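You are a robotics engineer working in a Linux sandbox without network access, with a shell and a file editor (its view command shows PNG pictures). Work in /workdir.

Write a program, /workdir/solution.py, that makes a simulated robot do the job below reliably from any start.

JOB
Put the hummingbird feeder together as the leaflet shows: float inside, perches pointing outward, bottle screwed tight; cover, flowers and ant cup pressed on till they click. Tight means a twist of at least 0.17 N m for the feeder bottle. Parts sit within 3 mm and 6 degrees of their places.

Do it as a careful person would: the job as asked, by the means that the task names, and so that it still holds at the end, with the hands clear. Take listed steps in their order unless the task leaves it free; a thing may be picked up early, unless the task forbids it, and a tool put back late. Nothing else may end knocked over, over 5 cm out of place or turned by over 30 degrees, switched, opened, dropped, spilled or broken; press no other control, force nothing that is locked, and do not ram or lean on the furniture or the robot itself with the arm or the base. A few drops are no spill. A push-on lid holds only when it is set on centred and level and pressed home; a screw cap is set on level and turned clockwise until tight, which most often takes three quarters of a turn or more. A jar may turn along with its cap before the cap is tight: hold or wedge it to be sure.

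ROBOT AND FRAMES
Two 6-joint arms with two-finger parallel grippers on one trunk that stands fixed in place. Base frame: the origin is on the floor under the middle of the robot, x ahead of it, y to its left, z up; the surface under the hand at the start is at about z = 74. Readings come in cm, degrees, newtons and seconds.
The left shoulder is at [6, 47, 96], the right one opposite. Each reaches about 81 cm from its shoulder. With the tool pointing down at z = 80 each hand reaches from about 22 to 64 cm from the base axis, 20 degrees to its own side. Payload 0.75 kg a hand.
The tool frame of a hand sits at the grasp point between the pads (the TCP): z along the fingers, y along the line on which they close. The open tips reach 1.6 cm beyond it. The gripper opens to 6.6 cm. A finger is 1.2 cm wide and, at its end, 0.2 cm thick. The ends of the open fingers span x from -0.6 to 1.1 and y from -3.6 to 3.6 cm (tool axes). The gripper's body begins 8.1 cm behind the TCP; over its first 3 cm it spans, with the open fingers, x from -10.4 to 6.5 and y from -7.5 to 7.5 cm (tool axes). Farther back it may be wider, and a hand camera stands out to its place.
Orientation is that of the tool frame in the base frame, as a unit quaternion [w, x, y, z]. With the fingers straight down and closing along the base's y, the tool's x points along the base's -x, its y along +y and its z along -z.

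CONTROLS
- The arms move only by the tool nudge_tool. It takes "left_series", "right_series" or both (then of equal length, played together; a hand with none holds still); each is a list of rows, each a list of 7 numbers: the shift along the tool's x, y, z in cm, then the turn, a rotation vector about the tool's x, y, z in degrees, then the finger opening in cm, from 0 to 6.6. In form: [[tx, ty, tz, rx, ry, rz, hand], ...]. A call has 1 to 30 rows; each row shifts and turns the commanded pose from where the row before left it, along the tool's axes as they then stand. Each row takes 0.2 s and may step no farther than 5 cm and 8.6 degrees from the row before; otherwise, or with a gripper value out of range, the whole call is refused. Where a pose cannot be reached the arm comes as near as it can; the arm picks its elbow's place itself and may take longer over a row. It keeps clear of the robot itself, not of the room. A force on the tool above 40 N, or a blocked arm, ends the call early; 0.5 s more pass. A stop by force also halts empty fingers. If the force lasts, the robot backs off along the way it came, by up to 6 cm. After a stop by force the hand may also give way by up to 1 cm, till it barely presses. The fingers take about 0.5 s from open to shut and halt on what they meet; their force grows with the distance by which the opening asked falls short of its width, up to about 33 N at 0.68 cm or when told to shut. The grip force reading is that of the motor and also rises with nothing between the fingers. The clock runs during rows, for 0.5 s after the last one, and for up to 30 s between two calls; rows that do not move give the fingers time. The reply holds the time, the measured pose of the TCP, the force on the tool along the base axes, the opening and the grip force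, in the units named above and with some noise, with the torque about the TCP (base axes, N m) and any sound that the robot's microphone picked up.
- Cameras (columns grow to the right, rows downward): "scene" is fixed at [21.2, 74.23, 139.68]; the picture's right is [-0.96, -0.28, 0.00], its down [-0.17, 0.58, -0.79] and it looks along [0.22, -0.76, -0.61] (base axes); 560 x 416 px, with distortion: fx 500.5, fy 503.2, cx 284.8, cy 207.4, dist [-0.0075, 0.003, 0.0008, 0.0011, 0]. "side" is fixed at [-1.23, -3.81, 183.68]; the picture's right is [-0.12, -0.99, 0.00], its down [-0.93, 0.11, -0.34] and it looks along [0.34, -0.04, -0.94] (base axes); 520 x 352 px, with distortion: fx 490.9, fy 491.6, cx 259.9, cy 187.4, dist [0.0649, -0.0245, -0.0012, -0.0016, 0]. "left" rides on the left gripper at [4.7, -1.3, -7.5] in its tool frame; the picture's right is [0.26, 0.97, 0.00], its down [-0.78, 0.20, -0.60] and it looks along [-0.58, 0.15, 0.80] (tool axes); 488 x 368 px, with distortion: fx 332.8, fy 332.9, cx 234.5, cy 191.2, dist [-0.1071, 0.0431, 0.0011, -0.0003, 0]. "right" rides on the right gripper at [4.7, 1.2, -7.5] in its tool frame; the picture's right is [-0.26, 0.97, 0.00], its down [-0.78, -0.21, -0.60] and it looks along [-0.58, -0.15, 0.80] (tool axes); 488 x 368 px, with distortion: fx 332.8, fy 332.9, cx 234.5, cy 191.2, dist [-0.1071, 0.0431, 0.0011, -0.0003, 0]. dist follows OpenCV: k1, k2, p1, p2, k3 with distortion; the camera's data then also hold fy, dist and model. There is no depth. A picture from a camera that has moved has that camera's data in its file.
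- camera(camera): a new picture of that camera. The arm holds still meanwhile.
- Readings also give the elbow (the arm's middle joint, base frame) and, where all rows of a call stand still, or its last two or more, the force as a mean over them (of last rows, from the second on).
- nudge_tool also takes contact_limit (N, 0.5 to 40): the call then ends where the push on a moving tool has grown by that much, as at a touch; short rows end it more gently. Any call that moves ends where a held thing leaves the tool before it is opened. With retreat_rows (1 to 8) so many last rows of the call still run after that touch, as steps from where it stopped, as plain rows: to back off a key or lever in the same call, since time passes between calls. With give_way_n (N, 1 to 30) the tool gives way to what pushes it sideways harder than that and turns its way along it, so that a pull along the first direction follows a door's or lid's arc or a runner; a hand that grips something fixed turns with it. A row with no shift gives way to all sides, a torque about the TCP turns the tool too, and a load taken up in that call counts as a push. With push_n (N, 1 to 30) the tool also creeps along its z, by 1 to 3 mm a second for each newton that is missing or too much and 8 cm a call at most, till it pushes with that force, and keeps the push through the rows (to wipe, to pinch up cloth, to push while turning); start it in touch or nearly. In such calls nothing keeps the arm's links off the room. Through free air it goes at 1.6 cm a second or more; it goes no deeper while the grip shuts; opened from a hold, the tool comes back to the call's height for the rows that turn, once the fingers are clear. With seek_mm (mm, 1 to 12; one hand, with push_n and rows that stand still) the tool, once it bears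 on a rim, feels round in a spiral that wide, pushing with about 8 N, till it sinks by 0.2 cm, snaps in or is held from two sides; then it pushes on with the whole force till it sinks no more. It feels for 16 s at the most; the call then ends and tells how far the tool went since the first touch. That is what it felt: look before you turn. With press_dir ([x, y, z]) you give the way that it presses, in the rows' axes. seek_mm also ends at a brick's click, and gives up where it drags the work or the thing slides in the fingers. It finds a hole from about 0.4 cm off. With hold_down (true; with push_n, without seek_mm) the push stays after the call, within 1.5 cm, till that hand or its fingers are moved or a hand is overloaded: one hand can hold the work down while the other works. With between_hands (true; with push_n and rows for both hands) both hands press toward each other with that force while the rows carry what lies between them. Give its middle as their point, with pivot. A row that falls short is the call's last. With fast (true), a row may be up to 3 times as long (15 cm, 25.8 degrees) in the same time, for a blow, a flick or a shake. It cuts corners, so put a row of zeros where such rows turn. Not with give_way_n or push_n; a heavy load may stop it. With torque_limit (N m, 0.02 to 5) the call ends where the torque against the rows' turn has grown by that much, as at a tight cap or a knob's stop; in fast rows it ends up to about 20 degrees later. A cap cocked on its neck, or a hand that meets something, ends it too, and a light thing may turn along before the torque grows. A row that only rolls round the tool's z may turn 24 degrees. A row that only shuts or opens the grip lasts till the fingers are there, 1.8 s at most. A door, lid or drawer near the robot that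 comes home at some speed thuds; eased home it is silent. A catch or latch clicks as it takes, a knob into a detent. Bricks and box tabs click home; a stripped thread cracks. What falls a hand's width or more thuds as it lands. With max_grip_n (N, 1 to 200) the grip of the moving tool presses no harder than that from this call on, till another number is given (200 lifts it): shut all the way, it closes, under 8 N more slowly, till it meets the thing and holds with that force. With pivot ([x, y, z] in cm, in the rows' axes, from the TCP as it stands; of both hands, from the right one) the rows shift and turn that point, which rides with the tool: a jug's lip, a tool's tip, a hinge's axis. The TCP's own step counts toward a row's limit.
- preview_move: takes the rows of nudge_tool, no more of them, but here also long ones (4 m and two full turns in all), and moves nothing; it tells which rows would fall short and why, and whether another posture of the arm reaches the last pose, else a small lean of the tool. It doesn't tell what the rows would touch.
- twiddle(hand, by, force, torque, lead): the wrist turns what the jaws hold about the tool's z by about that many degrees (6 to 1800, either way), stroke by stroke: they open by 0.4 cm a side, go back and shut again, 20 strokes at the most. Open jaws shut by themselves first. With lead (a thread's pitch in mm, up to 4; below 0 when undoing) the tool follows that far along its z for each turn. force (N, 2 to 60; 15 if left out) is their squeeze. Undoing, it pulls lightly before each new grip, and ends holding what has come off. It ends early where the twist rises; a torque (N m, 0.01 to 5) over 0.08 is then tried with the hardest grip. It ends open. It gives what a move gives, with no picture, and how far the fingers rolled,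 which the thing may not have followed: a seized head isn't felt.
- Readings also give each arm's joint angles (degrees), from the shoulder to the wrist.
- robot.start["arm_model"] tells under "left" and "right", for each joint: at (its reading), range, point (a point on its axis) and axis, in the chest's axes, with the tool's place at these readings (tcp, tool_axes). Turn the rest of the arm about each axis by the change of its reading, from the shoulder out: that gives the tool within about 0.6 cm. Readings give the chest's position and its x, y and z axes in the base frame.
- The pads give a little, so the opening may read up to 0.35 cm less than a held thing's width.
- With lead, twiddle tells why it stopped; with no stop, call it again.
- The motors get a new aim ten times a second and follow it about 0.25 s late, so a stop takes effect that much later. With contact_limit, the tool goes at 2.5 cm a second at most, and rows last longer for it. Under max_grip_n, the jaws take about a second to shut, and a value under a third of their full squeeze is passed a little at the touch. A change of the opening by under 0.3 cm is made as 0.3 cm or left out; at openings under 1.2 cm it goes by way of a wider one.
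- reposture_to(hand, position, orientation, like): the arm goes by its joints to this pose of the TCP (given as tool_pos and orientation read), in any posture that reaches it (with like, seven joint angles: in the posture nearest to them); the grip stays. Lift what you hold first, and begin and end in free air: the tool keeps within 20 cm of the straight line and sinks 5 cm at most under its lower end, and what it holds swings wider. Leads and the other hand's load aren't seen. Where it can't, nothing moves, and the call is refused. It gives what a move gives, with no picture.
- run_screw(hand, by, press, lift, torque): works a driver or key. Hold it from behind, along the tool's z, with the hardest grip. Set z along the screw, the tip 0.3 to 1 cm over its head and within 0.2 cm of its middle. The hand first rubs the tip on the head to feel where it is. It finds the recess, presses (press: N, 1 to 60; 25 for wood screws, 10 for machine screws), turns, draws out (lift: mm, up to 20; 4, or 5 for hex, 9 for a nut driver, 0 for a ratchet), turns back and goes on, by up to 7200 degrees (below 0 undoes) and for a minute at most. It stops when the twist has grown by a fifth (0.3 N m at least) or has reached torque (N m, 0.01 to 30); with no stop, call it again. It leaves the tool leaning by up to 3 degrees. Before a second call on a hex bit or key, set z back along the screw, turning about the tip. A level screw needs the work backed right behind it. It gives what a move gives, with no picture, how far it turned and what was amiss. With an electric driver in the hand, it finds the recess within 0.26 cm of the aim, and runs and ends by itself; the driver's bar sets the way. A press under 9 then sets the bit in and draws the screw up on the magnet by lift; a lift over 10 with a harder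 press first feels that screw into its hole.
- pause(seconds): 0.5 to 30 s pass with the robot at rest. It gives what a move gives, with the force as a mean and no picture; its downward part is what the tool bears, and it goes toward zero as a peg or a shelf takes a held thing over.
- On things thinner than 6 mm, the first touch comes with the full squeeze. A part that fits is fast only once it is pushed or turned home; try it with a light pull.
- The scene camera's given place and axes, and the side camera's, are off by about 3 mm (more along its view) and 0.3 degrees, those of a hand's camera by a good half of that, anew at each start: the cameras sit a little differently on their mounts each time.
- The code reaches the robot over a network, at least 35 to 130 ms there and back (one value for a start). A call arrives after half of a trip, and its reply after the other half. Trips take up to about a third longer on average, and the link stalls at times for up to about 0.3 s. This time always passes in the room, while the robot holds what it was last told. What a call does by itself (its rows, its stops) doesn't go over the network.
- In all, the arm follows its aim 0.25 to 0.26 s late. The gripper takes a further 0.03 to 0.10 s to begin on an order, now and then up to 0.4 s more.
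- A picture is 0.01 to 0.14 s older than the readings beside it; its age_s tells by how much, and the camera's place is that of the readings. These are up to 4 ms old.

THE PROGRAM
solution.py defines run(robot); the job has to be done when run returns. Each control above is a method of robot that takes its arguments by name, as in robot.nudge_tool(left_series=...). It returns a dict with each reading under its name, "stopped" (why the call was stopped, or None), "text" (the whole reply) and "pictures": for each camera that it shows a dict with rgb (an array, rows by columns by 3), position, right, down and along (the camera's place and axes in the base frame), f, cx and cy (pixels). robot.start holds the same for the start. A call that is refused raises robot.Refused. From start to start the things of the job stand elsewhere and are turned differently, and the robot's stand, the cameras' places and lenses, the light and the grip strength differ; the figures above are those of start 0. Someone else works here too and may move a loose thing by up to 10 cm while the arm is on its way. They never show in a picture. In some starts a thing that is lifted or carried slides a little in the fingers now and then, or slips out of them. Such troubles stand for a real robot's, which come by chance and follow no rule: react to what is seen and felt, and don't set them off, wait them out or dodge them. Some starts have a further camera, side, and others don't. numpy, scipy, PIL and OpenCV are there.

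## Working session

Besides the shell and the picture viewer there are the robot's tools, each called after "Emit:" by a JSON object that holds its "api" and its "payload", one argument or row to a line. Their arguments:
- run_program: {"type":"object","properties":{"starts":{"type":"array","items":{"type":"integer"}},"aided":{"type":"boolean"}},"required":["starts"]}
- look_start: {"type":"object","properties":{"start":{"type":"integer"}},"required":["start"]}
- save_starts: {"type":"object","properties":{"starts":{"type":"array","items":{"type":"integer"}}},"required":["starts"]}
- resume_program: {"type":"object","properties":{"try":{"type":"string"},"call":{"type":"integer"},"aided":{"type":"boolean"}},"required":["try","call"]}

Start 0 reads:
clock: 0.0
left_tool_pos: [28.43, 4.89, 107.17]
left_orientation: [-0.002, 0.002, 1.0, 0.007]
left_force: [0.0, 0.5, 0.6]
left_ft_torque: [0.02, 0.0, -0.01]
left_finger_gap: 6.59
left_grasp_force: 0.0
left_joint angles: [62.0, 26.9, 0.0, 49.4, -0.1, 104.6, 61.7]
left_elbow: [14.89, 30.31, 120.1]
right_tool_pos: [42.98, -32.74, 103.17]
right_orientation: [-0.007, -0.001, 1.0, -0.001]
right_force: [0.0, -0.8, -0.3]
right_ft_torque: [0.01, 0.05, -0.02]
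right_finger_gap: 6.59
right_grasp_force: 0.1
right_joint angles: [21.0, 7.8, 0.0, 85.6, 0.2, 87.5, 20.8]
right_elbow: [15.29, -43.4, 124.91]
chest position: [-0.01, 0.0, 95.99]
chest axes: [[1.0, 0.0, 0.0], [0.0, 1.0, 0.0], [0.0, 0.0, 1.0]]
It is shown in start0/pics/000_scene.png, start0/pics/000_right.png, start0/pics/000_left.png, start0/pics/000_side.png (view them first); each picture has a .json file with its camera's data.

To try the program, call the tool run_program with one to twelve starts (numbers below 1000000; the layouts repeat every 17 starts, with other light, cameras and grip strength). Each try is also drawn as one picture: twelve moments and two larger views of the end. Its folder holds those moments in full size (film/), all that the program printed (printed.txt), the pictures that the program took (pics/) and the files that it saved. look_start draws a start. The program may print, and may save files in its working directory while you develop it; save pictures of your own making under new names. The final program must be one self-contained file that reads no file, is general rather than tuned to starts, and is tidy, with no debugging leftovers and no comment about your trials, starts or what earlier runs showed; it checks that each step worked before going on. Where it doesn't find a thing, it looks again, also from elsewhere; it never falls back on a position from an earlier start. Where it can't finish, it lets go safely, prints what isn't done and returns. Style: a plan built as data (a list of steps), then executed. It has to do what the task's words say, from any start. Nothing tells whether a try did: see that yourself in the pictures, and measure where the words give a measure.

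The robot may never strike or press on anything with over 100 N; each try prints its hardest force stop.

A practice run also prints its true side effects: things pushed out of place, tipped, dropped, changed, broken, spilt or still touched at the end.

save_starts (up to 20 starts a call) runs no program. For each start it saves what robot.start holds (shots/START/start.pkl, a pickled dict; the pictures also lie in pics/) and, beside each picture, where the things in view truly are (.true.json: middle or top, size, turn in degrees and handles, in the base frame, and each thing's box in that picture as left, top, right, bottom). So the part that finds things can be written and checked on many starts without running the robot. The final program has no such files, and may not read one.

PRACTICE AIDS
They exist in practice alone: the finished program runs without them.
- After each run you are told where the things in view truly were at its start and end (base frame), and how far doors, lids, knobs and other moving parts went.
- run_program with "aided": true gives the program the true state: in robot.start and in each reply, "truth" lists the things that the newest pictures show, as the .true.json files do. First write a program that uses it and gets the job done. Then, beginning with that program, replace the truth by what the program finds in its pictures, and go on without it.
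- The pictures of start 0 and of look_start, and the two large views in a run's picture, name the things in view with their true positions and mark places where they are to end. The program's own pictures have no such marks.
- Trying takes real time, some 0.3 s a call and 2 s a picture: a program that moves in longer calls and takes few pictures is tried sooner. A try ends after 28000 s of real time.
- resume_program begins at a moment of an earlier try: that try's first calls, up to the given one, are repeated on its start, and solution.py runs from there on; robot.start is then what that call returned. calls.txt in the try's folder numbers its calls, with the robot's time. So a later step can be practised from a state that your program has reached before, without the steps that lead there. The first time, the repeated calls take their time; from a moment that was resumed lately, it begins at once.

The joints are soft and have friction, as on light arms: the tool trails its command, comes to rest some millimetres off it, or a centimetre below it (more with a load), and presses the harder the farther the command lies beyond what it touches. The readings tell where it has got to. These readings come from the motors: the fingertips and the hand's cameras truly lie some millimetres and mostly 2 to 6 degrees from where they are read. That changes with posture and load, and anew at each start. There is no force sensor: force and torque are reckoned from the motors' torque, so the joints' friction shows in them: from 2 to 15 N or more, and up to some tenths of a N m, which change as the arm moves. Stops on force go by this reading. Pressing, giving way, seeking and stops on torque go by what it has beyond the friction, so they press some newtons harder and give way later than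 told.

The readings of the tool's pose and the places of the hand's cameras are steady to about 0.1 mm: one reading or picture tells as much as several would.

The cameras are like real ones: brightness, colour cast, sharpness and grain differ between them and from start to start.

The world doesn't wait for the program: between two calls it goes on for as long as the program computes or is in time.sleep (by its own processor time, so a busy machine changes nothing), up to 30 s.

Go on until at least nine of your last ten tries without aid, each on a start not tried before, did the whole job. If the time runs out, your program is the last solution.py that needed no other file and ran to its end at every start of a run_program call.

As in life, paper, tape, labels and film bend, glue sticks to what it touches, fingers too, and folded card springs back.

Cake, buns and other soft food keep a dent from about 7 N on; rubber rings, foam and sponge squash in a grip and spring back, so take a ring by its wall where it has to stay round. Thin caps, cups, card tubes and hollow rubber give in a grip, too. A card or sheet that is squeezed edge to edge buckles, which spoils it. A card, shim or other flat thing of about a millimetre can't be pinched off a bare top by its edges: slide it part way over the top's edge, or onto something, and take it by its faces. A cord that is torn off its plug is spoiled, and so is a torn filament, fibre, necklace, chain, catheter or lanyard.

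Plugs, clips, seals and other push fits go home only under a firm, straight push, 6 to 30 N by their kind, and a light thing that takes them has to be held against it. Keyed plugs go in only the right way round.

```bash
cd /workdir && ls -laR . | head -100 && nproc && free -g && python3 --version && python3 -c "import numpy, scipy, cv2, PIL; print(numpy.__version__, scipy.__version__, cv2.__version__, PIL.__version__)"; pip list 2>/dev/null | head -50
```

```text
.:
total 16
drwxr-xr-x  4 agent agent 4096 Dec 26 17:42 .
drwxr-xr-x 22 root  root  4096 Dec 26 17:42 ..
drwxr-xr-x  2 agent agent 4096 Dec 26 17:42 pics
drwxr-xr-x  3 agent agent 4096 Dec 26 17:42 start0

./pics:
total 8
drwxr-xr-x 2 agent agent 4096 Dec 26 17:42 .
drwxr-xr-x 4 agent agent 4096 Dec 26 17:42 ..

./start0:
total 12
drwxr-xr-x 3 agent agent 4096 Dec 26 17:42 .
drwxr-xr-x 4 agent agent 4096 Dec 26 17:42 ..
drwxr-xr-x 2 agent agent 4096 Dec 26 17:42 pics

./start0/pics:
total 1076
drwxr-xr-x 2 agent agent   4096 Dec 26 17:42 .
drwxr-xr-x 3 agent agent   4096 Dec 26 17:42 ..
-rw-r--r-- 1 agent agent    274 Jan  1  1970 000_left.json
-rw-r--r-- 1 agent agent 285992 Jan  1  1970 000_left.png
-rw-r--r-- 1 agent agent    276 Jan  1  1970 000_right.json
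-rw-r--r-- 1 agent agent 191953 Jan  1  1970 000_right.png
-rw-r--r-- 1 agent agent    268 Jan  1  1970 000_scene.json
-rw-r--r-- 1 agent agent 318310 Jan  1  1970 000_scene.png
-rw-r--r-- 1 agent agent    275 Jan  1  1970 000_side.json
-rw-r--r-- 1 agent agent 275124 Jan  1  1970 000_side.png
2
               total        used        free      shared  buff/cache   available
Mem:               3           0           3           0           0           3
Swap:              0           0           0
Python 3.13.15
2.3.5 1.16.1 4.12.0 12.3.0
```

View /workdir/start0/pics/000_scene.png

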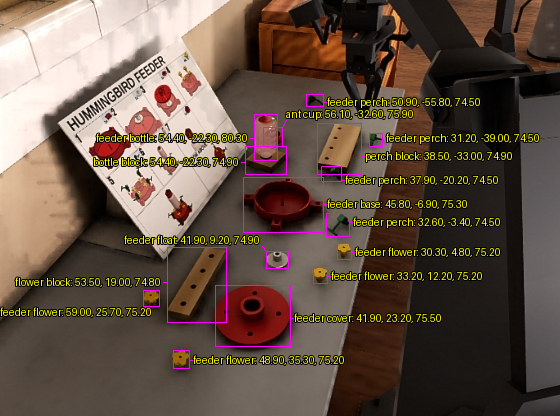

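View /workdir/start0/pics/000_right.png

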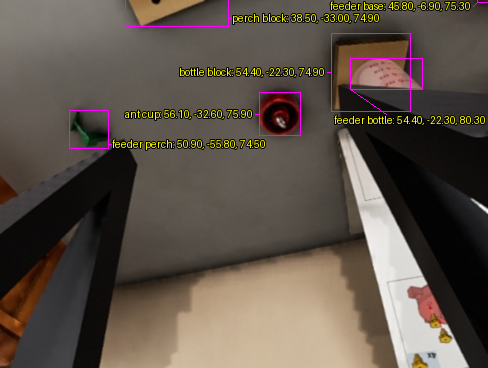

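View /workdir/start0/pics/000_left.png

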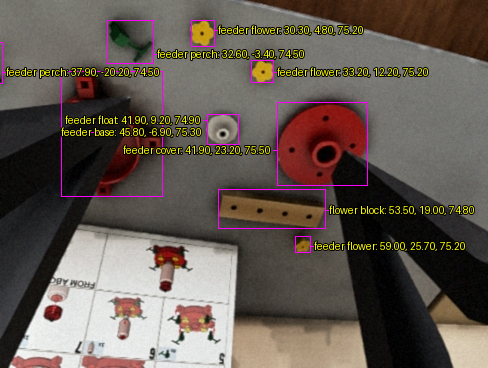

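View /workdir/start0/pics/000_side.png

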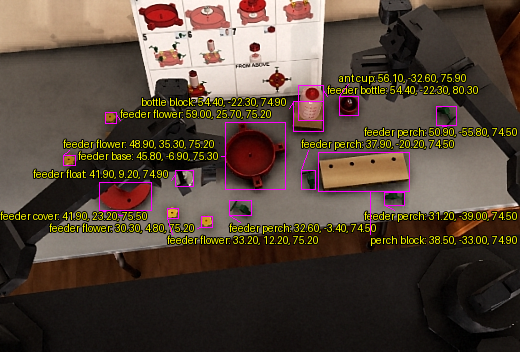

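Emit:
{"api": "save_starts", "payload": {
  "starts": [0,1,2,3,4,5,6,7,8,9,10,11,12,13,14,15,16]
}}

```text
shots/0: start.pkl, pics/000_scene.true.json, pics/000_right.true.json, pics/000_left.true.json, pics/000_side.true.json
shots/1: start.pkl, pics/000_scene.true.json, pics/000_right.true.json, pics/000_left.true.json, pics/000_side.true.json
shots/2: start.pkl, pics/000_scene.true.json, pics/000_right.true.json, pics/000_left.true.json, pics/000_side.true.json
shots/3: start.pkl, pics/000_scene.true.json, pics/000_right.true.json, pics/000_left.true.json, pics/000_side.true.json
shots/4: start.pkl, pics/000_scene.true.json, pics/000_right.true.json, pics/000_left.true.json, pics/000_side.true.json
shots/5: start.pkl, pics/000_scene.true.json, pics/000_right.true.json, pics/000_left.true.json, pics/000_side.true.json
shots/6: start.pkl, pics/000_scene.true.json, pics/000_right.true.json, pics/000_left.true.json, pics/000_side.true.json
shots/7: start.pkl, pics/000_scene.true.json, pics/000_right.true.json, pics/000_left.true.json, pics/000_side.true.json
shots/8: start.pkl, pics/000_scene.true.json, pics/000_right.true.json, pics/000_left.true.json, pics/000_side.true.json
shots/9: start.pkl, pics/000_scene.true.json, pics/000_right.true.json, pics/000_left.true.json, pics/000_side.true.json
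shots/10: start.pkl, pics/000_scene.true.json, pics/000_right.true.json, pics/000_left.true.json, pics/000_side.true.json
shots/11: start.pkl, pics/000_scene.true.json, pics/000_right.true.json, pics/000_left.true.json, pics/000_side.true.json
shots/12: start.pkl, pics/000_scene.true.json, pics/000_right.true.json, pics/000_left.true.json, pics/000_side.true.json
shots/13: start.pkl, pics/000_scene.true.json, pics/000_right.true.json, pics/000_left.true.json, pics/000_side.true.json
shots/14: start.pkl, pics/000_scene.true.json, pics/000_right.true.json, pics/000_left.true.json, pics/000_side.true.json
shots/15: start.pkl, pics/000_scene.true.json, pics/000_right.true.json, pics/000_left.true.json, pics/000_side.true.json
shots/16: start.pkl, pics/000_scene.true.json, pics/000_right.true.json, pics/000_left.true.json, pics/000_side.true.json
```

```bash
cd /workdir && cat start0/pics/*.json; ls -R shots | head -50
```

```text
{"position": [23.74, 3.55, 114.75], "right": [-0.2523, 0.9676, 0.0156], "down": [0.7792, 0.1935, 0.5961], "along": [0.5737, 0.1626, -0.8027], "f": 332.8, "cx": 234.5, "cy": 191.2, "fy": 332.9, "dist": [-0.1071, 0.0431, 0.0011, -0.0003, 0], "model": "radial", "age_s": 0.023}{"position": [38.35, -31.49, 110.84], "right": [0.2535, 0.9673, -0.0045], "down": [0.7843, -0.2028, 0.5863], "along": [0.5663, -0.1522, -0.81], "f": 332.8, "cx": 234.5, "cy": 191.2, "fy": 332.9, "dist": [-0.1071, 0.0431, 0.0011, -0.0003, 0], "model": "radial", "age_s": 0.029}{"position": [21.2, 74.23, 139.68], "right": [-0.96, -0.28, 0.0], "down": [-0.1704, 0.584, -0.7937], "along": [0.2222, -0.7619, -0.6083], "f": 500.5, "cx": 284.8, "cy": 207.4, "fy": 503.2, "dist": [-0.0075, 0.003, 0.0008, 0.0011, 0], "model": "radial", "age_s": 0.111}{"position": [-1.23, -3.81, 183.68], "right":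 [-0.1196, -0.9928, 0.0], "down": [-0.9342, 0.1126, -0.3384], "along": [0.336, -0.0405, -0.941], "f": 490.9, "cx": 259.9, "cy": 187.4, "fy": 491.6, "dist": [0.0649, -0.0245, -0.0012, -0.0016, 0], "model": "radial", "age_s": 0.082}shots:
0
1
10
11
12
13
14
15
16
2
3
4
5
6
7
8
9

shots/0:
pics
start.pkl

shots/0/pics:
000_left.json
000_left.png
000_left.true.json
000_right.json
000_right.png
000_right.true.json
000_scene.json
000_scene.png
000_scene.true.json
000_side.json
000_side.png
000_side.true.json

shots/1:
pics
start.pkl

shots/1/pics:
000_left.json
000_left.png
000_left.true.json
000_right.json
000_right.png
000_right.true.json
000_scene.json
000_scene.png
```

```bash
cd /workdir && cat shots/0/pics/000_scene.true.json; echo; python3 -c "
import pickle
s=pickle.load(open('shots/0/start.pkl','rb'))
for k,v in s.items():
    if k=='pictures':
        for c,p in v.items(): print(c,{a:(b if a!='rgb' else b.shape) for a,b in p.items()})
    else: print(k,repr(v))
"
```

```text
{"time_s": 0.0, "things": [{"name": "feeder base", "centre": [45.8, -6.9, 75.3], "size": [16.8, 16.8, 2.6], "yaw": -83.0, "tilt": 0, "foot_top_z": [74.0, 76.6], "box": [243, 177, 323, 232]}, {"name": "feeder float", "centre": [41.9, 9.2, 74.9], "size": [4.2, 4.0, 1.8], "yaw": 128.0, "tilt": 0, "foot_top_z": [74.0, 75.8], "box": [266, 251, 288, 268]}, {"name": "feeder perch", "centre": [31.2, -39.0, 74.5], "size": [4.2, 3.0, 3.1], "yaw": -101.0, "tilt": 38, "foot_top_z": [72.0, 77.1], "box": [369, 133, 382, 146]}, {"name": "feeder perch", "centre": [37.9, -20.2, 74.5], "size": [4.2, 3.0, 3.1], "yaw": 6.0, "tilt": 38, "foot_top_z": [72.0, 77.1], "box": [321, 166, 341, 181]}, {"name": "feeder perch", "centre": [50.9, -55.8, 74.5], "size": [4.2, 3.0, 3.1], "yaw": -142.0, "tilt": 38, "foot_top_z": [72.0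, 77.1], "box": [306, 94, 323, 106]}, {"name": "feeder perch", "centre": [32.6, -3.4, 74.5], "size": [4.2, 3.0, 3.1], "yaw": 55.0, "tilt": 38, "foot_top_z": [72.0, 77.1], "box": [326, 213, 349, 236]}, {"name": "feeder cover", "centre": [41.9, 23.2, 75.5], "size": [12.4, 12.4, 3.0], "yaw": 104.0, "tilt": 0, "foot_top_z": [74.0, 77.0], "box": [215, 285, 290, 346]}, {"name": "feeder flower", "centre": [48.9, 35.3, 75.2], "size": [2.4, 2.5, 2.5], "yaw": 138.0, "tilt": 0, "foot_top_z": [74.0, 76.5], "box": [173, 350, 189, 368]}, {"name": "feeder flower", "centre": [59.0, 25.7, 75.2], "size": [2.4, 2.5, 2.5], "yaw": 126.0, "tilt": 0, "foot_top_z": [74.0, 76.5], "box": [143, 290, 159, 306]}, {"name": "feeder flower", "centre": [30.3, 4.8, 75.2], "size": [2.4, 2.5, 2.5], "yaw": 102.0, "tilt": 0, "foot_top_z": [74.0, 76.5], "box": [337, 243, 351, 259]}, {"name": "feeder flower", "centre": [33.2, 12.2, 75.2], "size": [2.4, 2.5, 2.5], "yaw": -74.0, "tilt": 0, "foot_top_z": [74.0, 76.5], "box": [313, 267, 327, 283]}, {"name": "feeder bottle", "centre": [54.4, -22.3, 80.3], "size": [5.2, 5.2, 12.7], "yaw": -103.0, "tilt": 0, "foot_top_z": [74.0, 86.7], "box": [254, 114, 277, 160]}, {"name": "ant cup", "centre": [56.1, -32.6, 75.9], "size": [4.6, 4.6, 3.8], "yaw": 24.0, "tilt": 0, "foot_top_z": [74.0, 77.8], "box": [263, 127, 282, 146]}, {"name": "perch block", "centre": [38.5, -33.0, 74.9], "size": [20.0, 7.0, 1.8], "yaw": -90.0, "tilt": 0, "foot_top_z": [74.0, 75.8], "box": [317, 123, 361, 174]}, {"name": "bottle block", "centre": [54.4, -22.3, 74.9], "size": [7.0, 7.0, 1.8], "yaw": -103.0, "tilt": 0, "foot_top_z": [74.0, 75.8], "box": [245, 146, 286, 174]}, {"name": "flower block", "centre": [53.5, 19.0, 74.8], "size": [16.0, 4.0, 1.6], "yaw": -90.0, "tilt": 0, "foot_top_z": [74.0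, 75.6], "box": [167, 247, 226, 322]}]}
stopped None
text 'clock: 0.0\nleft_tool_pos: [28.43, 4.89, 107.17]\nleft_orientation: [-0.002, 0.002, 1.0, 0.007]\nleft_force: [0.0, 0.5, 0.6]\nleft_ft_torque: [0.02, 0.0, -0.01]\nleft_finger_gap: 6.59\nleft_grasp_force: 0.0\nleft_joint angles: [62.0, 26.9, 0.0, 49.4, -0.1, 104.6, 61.7]\nleft_elbow: [14.89, 30.31, 120.1]\nright_tool_pos: [42.98, -32.74, 103.17]\nright_orientation: [-0.007, -0.001, 1.0, -0.001]\nright_force: [0.0, -0.8, -0.3]\nright_ft_torque: [0.01, 0.05, -0.02]\nright_finger_gap: 6.59\nright_grasp_force: 0.1\nright_joint angles: [21.0, 7.8, 0.0, 85.6, 0.2, 87.5, 20.8]\nright_elbow: [15.29, -43.4, 124.91]\nchest position: [-0.01, 0.0, 95.99]\nchest axes: [[1.0, 0.0, 0.0], [0.0, 1.0, 0.0], [0.0, 0.0, 1.0]]'
clock 0.0
left_tool_pos [28.43, 4.89, 107.17]
left_orientation [-0.002, 0.002, 1.0, 0.007]
left_force [0.0, 0.5, 0.6]
left_ft_torque [0.02, 0.0, -0.01]
left_finger_gap 6.59
left_grasp_force 0.0
left_joint angles [62.0, 26.9, 0.0, 49.4, -0.1, 104.6, 61.7]
left_elbow [14.89, 30.31, 120.1]
right_tool_pos [42.98, -32.74, 103.17]
right_orientation [-0.007, -0.001, 1.0, -0.001]
right_force [0.0, -0.8, -0.3]
right_ft_torque [0.01, 0.05, -0.02]
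right_finger_gap 6.59
right_grasp_force 0.1
right_joint angles [21.0, 7.8, 0.0, 85.6, 0.2, 87.5, 20.8]
right_elbow [15.29, -43.4, 124.91]
chest position [-0.01, 0.0, 95.99]
chest axes [[1.0, 0.0, 0.0], [0.0, 1.0, 0.0], [0.0, 0.0, 1.0]]
scene {'position': array([ 21.2 ,  74.23, 139.68]), 'right': array([-0.96, -0.28,  0.  ]), 'down': array([-0.1704,  0.584 , -0.7937]), 'along': array([ 0.2222, -0.7619, -0.6083]), 'f': 500.5, 'cx': 284.8, 'cy': 207.4, 'fy': 503.2, 'dist': array([-0.0075,  0.003 ,  0.0008,  0.0011,  0.    ]), 'model': 'radial', 'age_s': 0.111, 'rgb': (416, 560, 3)}
right {'position': array([ 38.35, -31.49, 110.84]), 'right': array([ 0.2535,  0.9673, -0.0045]), 'down': array([ 0.7843, -0.2028,  0.5863]), 'along': array([ 0.5663, -0.1522, -0.81  ]), 'f': 332.8, 'cx': 234.5, 'cy': 191.2, 'fy': 332.9, 'dist': array([-0.1071,  0.0431,  0.0011, -0.0003,  0.    ]), 'model': 'radial', 'age_s': 0.029, 'rgb': (368, 488, 3)}
left {'position': array([ 23.74,   3.55, 114.75]), 'right': array([-0.2523,  0.9676,  0.0156]), 'down': array([0.7792, 0.1935, 0.5961]), 'along': array([ 0.5737,  0.1626, -0.8027]), 'f': 332.8, 'cx': 234.5, 'cy': 191.2, 'fy': 332.9, 'dist': array([-0.1071,  0.0431,  0.0011, -0.0003,  0.    ]), 'model': 'radial', 'age_s': 0.023, 'rgb': (368, 488, 3)}
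side {'position': array([ -1.23,  -3.81, 183.68]), 'right': array([-0.1196, -0.9928,  0.    ]), 'down': array([-0.9342,  0.1126, -0.3384]), 'along': array([ 0.336 , -0.0405, -0.941 ]), 'f': 490.9, 'cx': 259.9, 'cy': 187.4, 'fy': 491.6, 'dist': array([ 0.0649, -0.0245, -0.0012, -0.0016,  0.    ]), 'model': 'radial', 'age_s': 0.082, 'rgb': (352, 520, 3)}
arm_model {'left': {'at': [61.98, 26.89, 0.0, 49.41, -0.08, 104.61, 61.67], 'range': [[-175.0, 175.0], [-104.0, 70.0], [0.0, 0.0], [2.0, 178.0], [-175.0, 175.0], [-105.0, 126.0], [-175.0, 175.0]], 'point': [[6.0, 47.0, -4.81], [6.0, 47.0, 0.0], [6.0, 47.0, 0.0], [14.87, 30.33, 24.06], [24.0, 13.18, 28.8], [28.56, 4.6, 31.16], [28.5, 4.76, 20.69]], 'axis': [[0.0, 0.0, -1.0], [0.8828, 0.4698, 0.0], [0.0, 0.0, 0.0], [0.8828, 0.4698, 0.0], [-0.4564, 0.8577, -0.2367], [0.8826, 0.4701, 0.0014], [0.0063, -0.0148, 0.9999]], 'slides': [False, False, False, False, False, False, False], 'tcp': [28.44, 4.9, 11.19], 'tool_axes': [[-1.0, 0.0043, 0.0056], [0.0044, 0.9999, 0.0148], [-0.0055, 0.0148, -0.9999]]}, 'right': {'at': [20.98, 7.78, 0.0, 85.58, 0.24, 87.48, 20.8], 'range': [[-175.0, 175.0], [-104.0, 70.0], [0.0, 0.0], [2.0, 178.0], [-175.0, 175.0], [-105.0, 126.0], [-175.0, 175.0]], 'point': [[6.0, -47.0, -4.8], [6.0, -47.0, 0.0], [6.0, -47.0, 0.0], [15.3, -43.43, 28.92], [33.94, -36.28, 27.74], [43.27, -32.71, 27.16], [43.11, -32.72, 16.69]], 'axis': [[0.0, 0.0, 1.0], [-0.3581, 0.9337, 0.0], [0.0, 0.0, 0.0], [-0.3581, 0.9337, 0.0], [0.9321, 0.3575, -0.0586], [-0.3578, 0.9338, 0.0042], [-0.0152, -0.0013, -0.9999]], 'slides': [False, False, False, False, False, False, False], 'tcp': [42.97, -32.74, 7.19], 'tool_axes': [[-0.9999, -0.0021, 0.0144], [-0.0021, 1.0, -0.0013], [-0.0144, -0.0013, -0.9999]]}}
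```

```bash
cd /workdir && mkdir -p view && cat > tools_up.py <<'E'
import sys
from PIL import Image
def up(src,dst,box=None,k=2):
    im=Image.open(src).convert('RGB')
    if box: im=im.crop(box)
    im=im.resize((int(im.width*k),int(im.height*k)),Image.LANCZOS); im.save(dst)
if __name__=='__main__':
    a=sys.argv
    up(a[1],a[2],tuple(map(int,a[4:8])) if len(a)>4 else None,float(a[3]))
E
python3 tools_up.py shots/0/pics/000_scene.png view/a.png 4 40 20 400 380
python3 tools_up.py shots/0/pics/000_side.png view/b.png 3
python3 tools_up.py shots/0/pics/000_left.png view/c.png 3
python3 - <<'E'
import json,glob,pickle
for s in range(17):
    d={}
    for f in glob.glob(f'/workdir/shots/{s}/pics/*.true.json'):
        for t in json.load(open(f))['things']:
            d[(t['name'],tuple(t['centre']))]=t
    st=pickle.load(open(f'/workdir/shots/{s}/start.pkl','rb'))
    print('=====',s,list(st['pictures']),st['left_tool_pos'],st['right_tool_pos'],st['pictures']['scene']['position'],st['chest position'])
    for k in sorted(d): t=d[k]; print('  ',t['name'],t['centre'],t['size'],t['yaw'],t['tilt'])
E
```

```text
===== 0 ['scene', 'right', 'left', 'side'] [28.43, 4.89, 107.17] [42.98, -32.74, 103.17] [ 21.2   74.23 139.68] [-0.01, 0.0, 95.99]
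   ant cup [56.1, -32.6, 75.9] [4.6, 4.6, 3.8] 24.0 0
   bottle block [54.4, -22.3, 74.9] [7.0, 7.0, 1.8] -103.0 0
   feeder base [45.8, -6.9, 75.3] [16.8, 16.8, 2.6] -83.0 0
   feeder bottle [54.4, -22.3, 80.3] [5.2, 5.2, 12.7] -103.0 0
   feeder cover [41.9, 23.2, 75.5] [12.4, 12.4, 3.0] 104.0 0
   feeder float [41.9, 9.2, 74.9] [4.2, 4.0, 1.8] 128.0 0
   feeder flower [30.3, 4.8, 75.2] [2.4, 2.5, 2.5] 102.0 0
   feeder flower [33.2, 12.2, 75.2] [2.4, 2.5, 2.5] -74.0 0
   feeder flower [48.9, 35.3, 75.2] [2.4, 2.5, 2.5] 138.0 0
   feeder flower [59.0, 25.7, 75.2] [2.4, 2.5, 2.5] 126.0 0
   feeder perch [31.2, -39.0, 74.5] [4.2, 3.0, 3.1] -101.0 38
   feeder perch [32.6, -3.4, 74.5] [4.2, 3.0, 3.1] 55.0 38
   feeder perch [37.9, -20.2, 74.5] [4.2, 3.0, 3.1] 6.0 38
   feeder perch [50.9, -55.8, 74.5] [4.2, 3.0, 3.1] -142.0 38
   flower block [53.5, 19.0, 74.8] [16.0, 4.0, 1.6] -90.0 0
   perch block [38.5, -33.0, 74.9] [20.0, 7.0, 1.8] -90.0 0
===== 1 ['scene', 'right', 'left', 'side'] [34.97, 22.89, 104.65] [27.69, -8.07, 105.73] [-22.47 -43.22 141.88] [-0.01, 0.0, 96.0]
   ant cup [41.9, -13.6, 75.9] [4.6, 4.6, 3.8] -2.0 0
   bottle block [47.5, -6.0, 74.9] [7.0, 7.0, 1.8] -90.0 0
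   feeder base [44.1, 11.1, 75.3] [16.8, 16.8, 2.6] -143.0 0
   feeder bottle [54.2, -16.3, 76.6] [5.2, 5.2, 12.7] 53.0 90
   feeder cover [35.6, 40.7, 75.5] [12.4, 12.4, 3.0] 52.0 0
   feeder float [28.2, 27.6, 74.9] [4.2, 4.0, 1.8] 3.0 0
   feeder flower [38.0, 27.4, 75.2] [2.4, 2.5, 2.5] 26.0 0
   feeder flower [41.2, 53.0, 75.2] [2.4, 2.5, 2.5] -92.0 0
   feeder flower [49.1, 27.0, 75.2] [2.4, 2.5, 2.5] 31.0 0
   feeder flower [59.2, 45.8, 75.2] [2.4, 2.5, 2.5] -112.0 0
   feeder perch [26.7, -7.1, 74.5] [4.2, 3.0, 3.1] 126.0 38
   feeder perch [31.0, -28.9, 74.5] [4.2, 3.0, 3.1] -120.0 38
   feeder perch [37.9, -27.2, 74.5] [4.2, 3.0, 3.1] 90.0 38
   feeder perch [39.3, -3.4, 74.5] [4.2, 3.0, 3.1] 109.0 38
   flower block [48.5, 39.0, 74.8] [16.0, 4.0, 1.6] -90.0 0
   perch block [33.5, -13.0, 74.9] [20.0, 7.0, 1.8] -90.0 0
===== 2 ['scene', 'right', 'left', 'side'] [36.5, 20.25, 100.99] [38.86, -14.94, 95.15] [-29.04  68.13 190.26] [-0.01, 0.0, 96.01]
   ant cup [42.2, -25.0, 75.9] [4.6, 4.6, 3.8] -108.0 0
   bottle block [47.5, -16.0, 74.9] [7.0, 7.0, 1.8] -90.0 0
   feeder base [37.4, 5.3, 75.3] [16.8, 16.8, 2.6] -41.0 0
   feeder bottle [56.5, -25.8, 76.6] [5.2, 5.2, 12.7] 93.0 90
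   feeder cover [35.4, 36.1, 75.5] [12.4, 12.4, 3.0] 20.0 0
   feeder float [26.9, 22.0, 74.9] [4.2, 4.0, 1.8] 103.0 0
   feeder flower [37.0, 49.0, 75.2] [2.4, 2.5, 2.5] -70.0 0
   feeder flower [37.4, 22.8, 75.2] [2.4, 2.5, 2.5] 157.0 0
   feeder flower [57.1, 33.1, 75.2] [2.4, 2.5, 2.5] 2.0 0
   feeder flower [59.1, 37.5, 75.2] [2.4, 2.5, 2.5] -178.0 0
   feeder perch [25.3, -23.2, 74.5] [4.2, 3.0, 3.1] -164.0 38
   feeder perch [25.5, -16.7, 74.5] [4.2, 3.0, 3.1] -143.0 38
   feeder perch [26.5, -42.9, 74.5] [4.2, 3.0, 3.1] -131.0 38
   feeder perch [40.2, -13.2, 74.5] [4.2, 3.0, 3.1] 153.0 38
   flower block [48.5, 29.0, 74.8] [16.0, 4.0, 1.6] -90.0 0
   perch block [33.5, -23.0, 74.9] [20.0, 7.0, 1.8] -90.0 0
===== 3 ['scene', 'right', 'left', 'side'] [35.65, 32.62, 106.9] [28.78, -0.88, 95.08] [-20.57 -65.19 182.46] [0.0, 0.01, 96.0]
   ant cup [44.5, -17.7, 75.9] [4.6, 4.6, 3.8] 115.0 0
   bottle block [42.1, -7.7, 74.9] [7.0, 7.0, 1.8] -118.0 0
   feeder base [27.8, 12.6, 75.3] [16.8, 16.8, 2.6] 1.0 0
   feeder bottle [42.1, -7.7, 80.3] [5.2, 5.2, 12.7] -118.0 0
   feeder cover [28.5, 48.8, 75.5] [12.4, 12.4, 3.0] 169.0 0
   feeder float [29.3, 37.2, 74.9] [4.2, 4.0, 1.8] 129.0 0
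   feeder flower [22.1, 24.1, 75.2] [2.4, 2.5, 2.5] 88.0 0
   feeder flower [36.0, 24.7, 75.2] [2.4, 2.5, 2.5] 11.0 0
   feeder flower [37.1, 34.9, 75.2] [2.4, 2.5, 2.5] -82.0 0
   feeder flower [45.6, 24.6, 75.2] [2.4, 2.5, 2.5] -152.0 0
   feeder perch [21.7, -19.2, 74.5] [4.2, 3.0, 3.1] -53.0 38
   feeder perch [39.5, -28.6, 74.5] [4.2, 3.0, 3.1] -76.0 38
   feeder perch [46.9, -27.9, 74.5] [4.2, 3.0, 3.1] -38.0 38
   feeder perch [55.5, -17.0, 74.5] [4.2, 3.0, 3.1] -7.0 38
   flower block [43.5, 39.0, 74.8] [16.0, 4.0, 1.6] -90.0 0
   perch block [28.5, -13.0, 74.9] [20.0, 7.0, 1.8] -90.0 0
===== 4 ['scene', 'right', 'left', 'side'] [28.3, 5.72, 105.01] [35.14, -22.49, 101.91] [ 69.98  93.43 176.22] [0.01, -0.02, 96.01]
   ant cup [41.2, -33.1, 75.9] [4.6, 4.6, 3.8] 3.0 0
   bottle block [43.6, -19.0, 74.9] [7.0, 7.0, 1.8] -65.0 0
   feeder base [43.7, -3.5, 75.3] [16.8, 16.8, 2.6] 88.0 0
   feeder bottle [43.6, -19.0, 80.3] [5.2, 5.2, 12.7] -65.0 0
   feeder cover [33.2, 29.7, 75.5] [12.4, 12.4, 3.0] -89.0 0
   feeder float [49.0, 10.8, 74.9] [4.2, 4.0, 1.8] -24.0 0
   feeder flower [35.9, 19.2, 75.2] [2.4, 2.5, 2.5] 115.0 0
   feeder flower [48.3, 43.5, 75.2] [2.4, 2.5, 2.5] 45.0 0
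   feeder flower [53.8, 18.9, 75.2] [2.4, 2.5, 2.5] -3.0 0
   feeder flower [54.2, 28.2, 75.2] [2.4, 2.5, 2.5] -95.0 0
   feeder perch [24.8, -20.8, 74.5] [4.2, 3.0, 3.1] 104.0 38
   feeder perch [27.0, 6.6, 74.5] [4.2, 3.0, 3.1] -105.0 38
   feeder perch [28.8, -11.8, 74.5] [4.2, 3.0, 3.1] 159.0 38
   feeder perch [40.4, -45.3, 74.5] [4.2, 3.0, 3.1] 2.0 38
   flower block [48.5, 24.0, 74.8] [16.0, 4.0, 1.6] -90.0 0
   perch block [33.5, -28.0, 74.9] [20.0, 7.0, 1.8] -90.0 0
===== 5 ['scene', 'right', 'left', 'side'] [36.8, 26.22, 101.85] [34.26, -8.27, 98.92] [ 23.25  65.73 158.5 ] [0.01, -0.01, 96.02]
   ant cup [57.8, -34.9, 75.9] [4.6, 4.6, 3.8] -175.0 0
   bottle block [58.4, -9.1, 74.9] [7.0, 7.0, 1.8] -84.0 0
   feeder base [52.9, 8.3, 75.3] [16.8, 16.8, 2.6] -172.0 0
   feeder bottle [58.4, -9.1, 80.3] [5.2, 5.2, 12.7] -84.0 0
   feeder cover [44.6, 41.2, 75.5] [12.4, 12.4, 3.0] 76.0 0
   feeder float [41.6, 22.5, 74.9] [4.2, 4.0, 1.8] -140.0 0
   feeder flower [35.1, 12.9, 75.2] [2.4, 2.5, 2.5] 157.0 0
   feeder flower [49.4, 25.3, 75.2] [2.4, 2.5, 2.5] 13.0 0
   feeder flower [59.1, 22.1, 75.2] [2.4, 2.5, 2.5] -22.0 0
   feeder flower [63.9, 41.1, 75.2] [2.4, 2.5, 2.5] 82.0 0
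   feeder perch [38.3, 0.5, 74.5] [4.2, 3.0, 3.1] 70.0 38
   feeder perch [47.6, -35.5, 74.5] [4.2, 3.0, 3.1] -55.0 38
   feeder perch [57.1, -21.2, 74.5] [4.2, 3.0, 3.1] 124.0 38
   feeder perch [64.0, -17.1, 74.5] [4.2, 3.0, 3.1] 114.0 38
   flower block [58.5, 34.0, 74.8] [16.0, 4.0, 1.6] -90.0 0
   perch block [43.5, -18.0, 74.9] [20.0, 7.0, 1.8] -90.0 0
===== 6 ['scene', 'right', 'left', 'side'] [34.27, 8.16, 100.12] [35.69, -21.55, 100.88] [ 60.84 -82.69 141.52] [0.0, -0.02, 96.03]
   ant cup [63.9, -27.1, 75.9] [4.6, 4.6, 3.8] -175.0 0
   bottle block [47.5, -21.0, 74.9] [7.0, 7.0, 1.8] -90.0 0
   feeder base [35.4, -2.6, 75.3] [16.8, 16.8, 2.6] -44.0 0
   feeder bottle [62.3, -37.2, 76.6] [5.2, 5.2, 12.7] -41.0 90
   feeder cover [34.7, 36.8, 75.5] [12.4, 12.4, 3.0] -164.0 0
   feeder float [28.2, 24.0, 74.9] [4.2, 4.0, 1.8] -13.0 0
   feeder flower [37.6, 14.0, 75.2] [2.4, 2.5, 2.5] -71.0 0
   feeder flower [46.2, 37.9, 75.2] [2.4, 2.5, 2.5] 45.0 0
   feeder flower [51.7, 11.7, 75.2] [2.4, 2.5, 2.5] -112.0 0
   feeder flower [51.8, 3.9, 75.2] [2.4, 2.5, 2.5] 110.0 0
   feeder perch [25.7, -40.5, 74.5] [4.2, 3.0, 3.1] -120.0 38
   feeder perch [26.7, -18.7, 74.5] [4.2, 3.0, 3.1] 174.0 38
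   feeder perch [33.6, -45.9, 74.5] [4.2, 3.0, 3.1] -98.0 38
   feeder perch [57.5, -25.1, 74.5] [4.2, 3.0, 3.1] 6.0 38
   flower block [48.5, 24.0, 74.8] [16.0, 4.0, 1.6] -90.0 0
   perch block [33.5, -28.0, 74.9] [20.0, 7.0, 1.8] -90.0 0
===== 7 ['scene', 'right', 'left', 'side'] [41.14, 32.36, 107.42] [34.89, -5.12, 103.5] [ 55.82  83.76 141.76] [0.01, -0.0, 96.0]
   ant cup [50.5, -22.3, 75.9] [4.6, 4.6, 3.8] 107.0 0
   bottle block [52.5, -11.0, 74.9] [7.0, 7.0, 1.8] -90.0 0
   feeder base [46.5, 9.0, 75.3] [16.8, 16.8, 2.6] -90.0 0
   feeder bottle [70.4, -25.6, 76.6] [5.2, 5.2, 12.7] -1.0 90
   feeder cover [38.6, 41.4, 75.5] [12.4, 12.4, 3.0] -123.0 0
   feeder float [44.8, 22.1, 74.9] [4.2, 4.0, 1.8] 121.0 0
   feeder flower [31.6, 24.5, 75.2] [2.4, 2.5, 2.5] -2.0 0
   feeder flower [55.0, 22.3, 75.2] [2.4, 2.5, 2.5] -41.0 0
   feeder flower [58.8, 29.8, 75.2] [2.4, 2.5, 2.5] -77.0 0
   feeder flower [62.3, 41.3, 75.2] [2.4, 2.5, 2.5] 26.0 0
   feeder perch [30.5, 7.1, 74.5] [4.2, 3.0, 3.1] 154.0 38
   feeder perch [31.4, -10.5, 74.5] [4.2, 3.0, 3.1] 81.0 38
   feeder perch [40.9, -34.8, 74.5] [4.2, 3.0, 3.1] 0.0 38
   feeder perch [58.8, 2.5, 74.5] [4.2, 3.0, 3.1] 80.0 38
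   flower block [53.5, 34.0, 74.8] [16.0, 4.0, 1.6] -90.0 0
   perch block [38.5, -18.0, 74.9] [20.0, 7.0, 1.8] -90.0 0
===== 8 ['scene', 'right', 'left', 'side'] [42.21, 22.75, 98.25] [32.31, -14.13, 101.61] [ 77.42  95.89 233.73] [0.0, -0.0, 95.99]
   ant cup [59.2, -34.1, 75.9] [4.6, 4.6, 3.8] 161.0 0
   bottle block [52.5, -16.0, 74.9] [7.0, 7.0, 1.8] -90.0 0
   feeder base [41.1, 2.2, 75.3] [16.8, 16.8, 2.6] 107.0 0
   feeder bottle [57.5, -4.9, 76.6] [5.2, 5.2, 12.7] 70.0 90
   feeder cover [34.9, 30.4, 75.5] [12.4, 12.4, 3.0] -85.0 0
   feeder float [45.8, 16.4, 74.9] [4.2, 4.0, 1.8] 2.0 0
   feeder flower [33.7, 18.0, 75.2] [2.4, 2.5, 2.5] 107.0 0
   feeder flower [35.7, 43.8, 75.2] [2.4, 2.5, 2.5] -4.0 0
   feeder flower [44.9, 35.3, 75.2] [2.4, 2.5, 2.5] -63.0 0
   feeder flower [63.8, 43.9, 75.2] [2.4, 2.5, 2.5] -117.0 0
   feeder perch [29.5, -17.9, 75.5] [4.2, 3.0, 3.1] -52.0 180
   feeder perch [40.1, -40.4, 74.5] [4.2, 3.0, 3.1] 15.0 38
   feeder perch [55.7, -24.3, 74.5] [4.2, 3.0, 3.1] 150.0 38
   feeder perch [56.7, 11.2, 74.5] [4.2, 3.0, 3.1] 68.0 38
   flower block [53.5, 29.0, 74.8] [16.0, 4.0, 1.6] -90.0 0
   perch block [36.4, -22.7, 74.9] [20.0, 7.0, 1.8] -89.0 0
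===== 9 ['scene', 'right', 'left', 'side'] [39.93, 34.51, 102.08] [35.19, -2.22, 98.73] [-11.58 -21.28 159.56] [0.01, -0.01, 96.0]
   ant cup [51.5, -15.8, 75.9] [4.6, 4.6, 3.8] 176.0 0
   bottle block [44.1, 0.8, 74.9] [7.0, 7.0, 1.8] -74.0 0
   feeder base [40.2, 19.8, 75.3] [16.8, 16.8, 2.6] -92.0 0
   feeder bottle [44.1, 0.8, 80.3] [5.2, 5.2, 12.7] -74.0 0
   feeder cover [38.0, 50.1, 75.5] [12.4, 12.4, 3.0] -177.0 0
   feeder float [46.2, 61.9, 74.9] [4.2, 4.0, 1.8] 80.0 0
   feeder flower [27.4, 18.2, 75.2] [2.4, 2.5, 2.5] 38.0 0
   feeder flower [33.2, 36.1, 75.2] [2.4, 2.5, 2.5] -61.0 0
   feeder flower [52.5, 24.9, 75.2] [2.4, 2.5, 2.5] 61.0 0
   feeder flower [63.0, 45.2, 75.2] [2.4, 2.5, 2.5] -115.0 0
   feeder perch [27.0, 5.0, 74.5] [4.2, 3.0, 3.1] -91.0 38
   feeder perch [27.6, -11.6, 75.3] [4.2, 3.0, 3.1] -17.0 10
   feeder perch [40.7, -11.3, 74.5] [4.2, 3.0, 3.1] 139.0 38
   feeder perch [58.2, -9.3, 74.5] [4.2, 3.0, 3.1] 98.0 38
   flower block [48.5, 44.0, 74.8] [16.0, 4.0, 1.6] -90.0 0
   perch block [31.2, -9.6, 74.9] [20.0, 7.0, 1.8] -105.0 0
===== 10 ['scene', 'right', 'left', 'side'] [26.42, 11.84, 107.58] [31.39, -16.17, 105.23] [ -4.13 -10.48 213.47] [-0.01, 0.02, 96.03]
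   ant cup [70.5, -27.6, 75.9] [4.6, 4.6, 3.8] 24.0 0
   bottle block [52.5, -21.0, 74.9] [7.0, 7.0, 1.8] -90.0 0
   feeder base [44.2, -4.1, 75.3] [16.8, 16.8, 2.6] -91.0 0
   feeder bottle [47.5, -48.3, 76.6] [5.2, 5.2, 12.7] -141.0 90
   feeder cover [39.6, 32.8, 75.5] [12.4, 12.4, 3.0] 80.0 0
   feeder float [52.8, 8.8, 74.9] [4.2, 4.0, 1.8] 21.0 0
   feeder flower [58.1, 0.2, 75.2] [2.4, 2.5, 2.5] -172.0 0
   feeder flower [58.2, -10.1, 75.2] [2.4, 2.5, 2.5] -51.0 0
   feeder flower [58.8, 23.8, 75.2] [2.4, 2.5, 2.5] 168.0 0
   feeder flower [64.5, 24.3, 75.2] [2.4, 2.5, 2.5] 159.0 0
   feeder perch [30.0, 0.2, 74.5] [4.2, 3.0, 3.1] 140.0 38
   feeder perch [46.1, -37.1, 74.5] [4.2, 3.0, 3.1] -135.0 38
   feeder perch [53.0, -34.7, 74.5] [4.2, 3.0, 3.1] 176.0 38
   feeder perch [60.9, -28.0, 74.5] [4.2, 3.0, 3.1] 8.0 38
   flower block [53.5, 24.0, 74.8] [16.0, 4.0, 1.6] -90.0 0
   perch block [38.5, -28.0, 74.9] [20.0, 7.0, 1.8] -90.0 0
===== 11 ['scene', 'right', 'left', 'side'] [36.36, 20.43, 104.98] [31.68, -15.55, 104.59] [ 13.53  84.73 141.45] [-0.01, -0.01, 96.01]
   ant cup [45.6, -27.5, 75.9] [4.6, 4.6, 3.8] 105.0 0
   bottle block [46.1, -15.5, 74.9] [7.0, 7.0, 1.8] -90.0 0
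   feeder base [39.2, 1.9, 75.3] [16.8, 16.8, 2.6] -136.0 0
   feeder bottle [46.1, -15.5, 80.3] [5.2, 5.2, 12.7] -90.0 0
   feeder cover [32.6, 43.5, 75.5] [12.4, 12.4, 3.0] -149.0 0
   feeder float [36.4, 26.9, 74.9] [4.2, 4.0, 1.8] -102.0 0
   feeder flower [24.1, 3.4, 75.2] [2.4, 2.5, 2.5] 174.0 0
   feeder flower [26.3, 23.4, 75.2] [2.4, 2.5, 2.5] 151.0 0
   feeder flower [37.9, 18.8, 75.2] [2.4, 2.5, 2.5] -107.0 0
   feeder flower [57.3, 41.4, 75.2] [2.4, 2.5, 2.5] -146.0 0
   feeder perch [36.0, -40.1, 74.5] [4.2, 3.0, 3.1] -83.0 38
   feeder perch [38.1, -23.6, 75.3] [4.2, 3.0, 3.1] 166.0 10
   feeder perch [53.8, -27.1, 74.5] [4.2, 3.0, 3.1] -89.0 38
   feeder perch [60.3, -17.8, 74.5] [4.2, 3.0, 3.1] 157.0 38
   flower block [48.5, 29.0, 74.8] [16.0, 4.0, 1.6] -90.0 0
   perch block [33.8, -22.8, 74.9] [20.0, 7.0, 1.8] -100.0 0
===== 12 ['scene', 'right', 'left', 'side'] [35.89, 21.28, 99.32] [32.98, -12.37, 99.12] [ 13.86 -72.12 143.12] [-0.0, 0.0, 95.98]
   ant cup [53.1, -29.4, 75.9] [4.6, 4.6, 3.8] 95.0 0
   bottle block [57.5, -16.0, 74.9] [7.0, 7.0, 1.8] -90.0 0
   feeder base [50.4, 1.0, 75.3] [16.8, 16.8, 2.6] 21.0 0
   feeder bottle [49.5, -42.4, 76.6] [5.2, 5.2, 12.7] 159.0 90
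   feeder cover [43.8, 41.5, 75.5] [12.4, 12.4, 3.0] 44.0 0
   feeder float [37.9, 20.1, 74.9] [4.2, 4.0, 1.8] -156.0 0
   feeder flower [51.4, 27.9, 75.2] [2.4, 2.5, 2.5] 165.0 0
   feeder flower [52.9, 21.6, 75.2] [2.4, 2.5, 2.5] -24.0 0
   feeder flower [54.7, 16.9, 75.2] [2.4, 2.5, 2.5] -77.0 0
   feeder flower [60.5, 41.6, 75.2] [2.4, 2.5, 2.5] 127.0 0
   feeder perch [36.0, -3.9, 74.5] [4.2, 3.0, 3.1] 97.0 38
   feeder perch [37.0, -40.4, 74.5] [4.2, 3.0, 3.1] -144.0 38
   feeder perch [37.2, -15.3, 74.5] [4.2, 3.0, 3.1] 7.0 38
   feeder perch [75.8, -27.9, 74.5] [4.2, 3.0, 3.1] -8.0 38
   flower block [58.5, 29.0, 74.8] [16.0, 4.0, 1.6] -90.0 0
   perch block [43.5, -23.0, 74.9] [20.0, 7.0, 1.8] -90.0 0
===== 13 ['scene', 'right', 'left', 'side'] [42.27, 24.02, 99.63] [32.92, -12.76, 103.63] [-14.87  68.64 191.16] [0.0, 0.01, 96.0]
   ant cup [62.2, -26.1, 75.9] [4.6, 4.6, 3.8] 89.0 0
   bottle block [42.5, -16.0, 74.9] [7.0, 7.0, 1.8] -90.0 0
   feeder base [29.9, 0.7, 75.3] [16.8, 16.8, 2.6] 114.0 0
   feeder bottle [46.4, -4.7, 76.6] [5.2, 5.2, 12.7] -152.0 90
   feeder cover [32.9, 24.1, 75.5] [12.4, 12.4, 3.0] 172.0 0
   feeder float [45.3, 10.7, 74.9] [4.2, 4.0, 1.8] -96.0 0
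   feeder flower [21.9, 21.3, 75.2] [2.4, 2.5, 2.5] 124.0 0
   feeder flower [27.1, 45.8, 75.2] [2.4, 2.5, 2.5] -110.0 0
   feeder flower [41.2, 41.8, 75.2] [2.4, 2.5, 2.5] 88.0 0
   feeder flower [46.1, 5.0, 75.2] [2.4, 2.5, 2.5] 46.0 0
   feeder perch [22.5, -24.1, 74.5] [4.2, 3.0, 3.1] -88.0 38
   feeder perch [23.0, -36.9, 74.5] [4.2, 3.0, 3.1] 3.0 38
   feeder perch [40.7, -38.8, 74.5] [4.2, 3.0, 3.1] 24.0 38
   feeder perch [43.7, -30.2, 74.5] [4.2, 3.0, 3.1] 171.0 38
   flower block [43.5, 29.0, 74.8] [16.0, 4.0, 1.6] -90.0 0
   perch block [28.5, -23.0, 74.9] [20.0, 7.0, 1.8] -90.0 0
===== 14 ['scene', 'right', 'left', 'side'] [37.05, 19.22, 99.24] [32.13, -14.41, 103.72] [ 65.18 -59.53 159.77] [0.0, 0.03, 95.99]
   ant cup [36.5, -23.9, 75.9] [4.6, 4.6, 3.8] -102.0 0
   bottle block [41.1, -11.0, 74.9] [7.0, 7.0, 1.8] -83.0 0
   feeder base [38.1, 4.7, 75.3] [16.8, 16.8, 2.6] 4.0 0
   feeder bottle [41.1, -11.0, 80.3] [5.2, 5.2, 12.7] -83.0 0
   feeder cover [29.1, 33.4, 75.5] [12.4, 12.4, 3.0] 53.0 0
   feeder float [38.4, 20.0, 74.9] [4.2, 4.0, 1.8] 52.0 0
   feeder flower [24.1, 9.3, 75.2] [2.4, 2.5, 2.5] 73.0 0
   feeder flower [30.2, 46.7, 75.2] [2.4, 2.5, 2.5] 158.0 0
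   feeder flower [44.9, 19.3, 75.2] [2.4, 2.5, 2.5] 53.0 0
   feeder flower [55.8, 46.3, 75.2] [2.4, 2.5, 2.5] 178.0 0
   feeder perch [30.8, -38.3, 74.5] [4.2, 3.0, 3.1] -131.0 38
   feeder perch [43.7, -23.4, 74.5] [4.2, 3.0, 3.1] -105.0 38
   feeder perch [51.0, -30.1, 74.5] [4.2, 3.0, 3.1] -54.0 38
   feeder perch [51.8, -22.3, 74.5] [4.2, 3.0, 3.1] 165.0 38
   flower block [43.5, 34.0, 74.8] [16.0, 4.0, 1.6] -90.0 0
   perch block [28.5, -18.0, 74.9] [20.0, 7.0, 1.8] -90.0 0
===== 15 ['scene', 'right', 'left', 'side'] [36.99, 19.33, 99.48] [28.48, -4.41, 103.95] [ 62.23 -59.7  156.06] [0.0, -0.01, 96.0]
   ant cup [52.6, -19.4, 75.9] [4.6, 4.6, 3.8] 58.0 0
   feeder base [40.0, 9.9, 75.3] [16.8, 16.8, 2.6] -92.0 0
   feeder bottle [25.9, 22.7, 76.6] [5.2, 5.2, 12.7] -98.0 90
   feeder cover [32.9, 48.1, 75.5] [12.4, 12.4, 3.0] -95.0 0
   feeder float [55.0, 37.5, 74.9] [4.2, 4.0, 1.8] 56.0 0
   feeder flower [29.0, 32.4, 75.2] [2.4, 2.5, 2.5] 91.0 0
   feeder flower [33.5, 36.7, 75.2] [2.4, 2.5, 2.5] 129.0 0
   feeder flower [48.7, 30.7, 75.2] [2.4, 2.5, 2.5] 123.0 0
   feeder flower [49.3, 43.9, 75.2] [2.4, 2.5, 2.5] -26.0 0
   feeder leaflet [61.9, 9.0, 87.3] [42.0, 19.3, 26.5] -90.0 0
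   feeder perch [21.7, -26.1, 74.5] [4.2, 3.0, 3.1] -3.0 38
   feeder perch [23.3, -38.2, 74.5] [4.2, 3.0, 3.1] -147.0 38
   feeder perch [25.6, 10.2, 74.5] [4.2, 3.0, 3.1] -161.0 38
   feeder perch [28.3, -30.5, 74.5] [4.2, 3.0, 3.1] 90.0 38
   flower block [43.5, 34.0, 74.8] [16.0, 4.0, 1.6] -90.0 0
   perch block [28.5, -18.0, 74.9] [20.0, 7.0, 1.8] -90.0 0
===== 16 ['scene', 'right', 'left', 'side'] [33.51, 31.52, 100.36] [28.65, -2.22, 95.01] [  59.61 -101.26  156.92] [-0.01, -0.01, 96.02]
   ant cup [40.6, -16.4, 75.9] [4.6, 4.6, 3.8] -3.0 0
   bottle block [42.5, -6.0, 74.9] [7.0, 7.0, 1.8] -90.0 0
   feeder base [29.7, 13.5, 75.3] [16.8, 16.8, 2.6] 13.0 0
   feeder bottle [27.8, -32.8, 76.6] [5.2, 5.2, 12.7] 59.0 90
   feeder cover [28.5, 42.0, 75.5] [12.4, 12.4, 3.0] -90.0 0
   feeder float [21.9, 28.3, 74.9] [4.2, 4.0, 1.8] 21.0 0
   feeder flower [30.3, 52.0, 75.2] [2.4, 2.5, 2.5] 146.0 0
   feeder flower [33.4, 32.6, 75.2] [2.4, 2.5, 2.5] -161.0 0
   feeder flower [35.4, 27.6, 75.2] [2.4, 2.5, 2.5] -12.0 0
   feeder flower [44.5, 27.4, 75.2] [2.4, 2.5, 2.5] 68.0 0
   feeder perch [21.7, -7.2, 74.5] [4.2, 3.0, 3.1] -25.0 38
   feeder perch [34.2, -2.6, 75.1] [4.2, 3.0, 3.1] 177.0 90
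   feeder perch [52.1, -23.1, 74.5] [4.2, 3.0, 3.1] 10.0 38
   feeder perch [56.6, -12.1, 74.5] [4.2, 3.0, 3.1] -144.0 38
   flower block [43.5, 39.0, 74.8] [16.0, 4.0, 1.6] -90.0 0
   perch block [28.5, -13.0, 74.9] [20.0, 7.0, 1.8] -90.0 0
```

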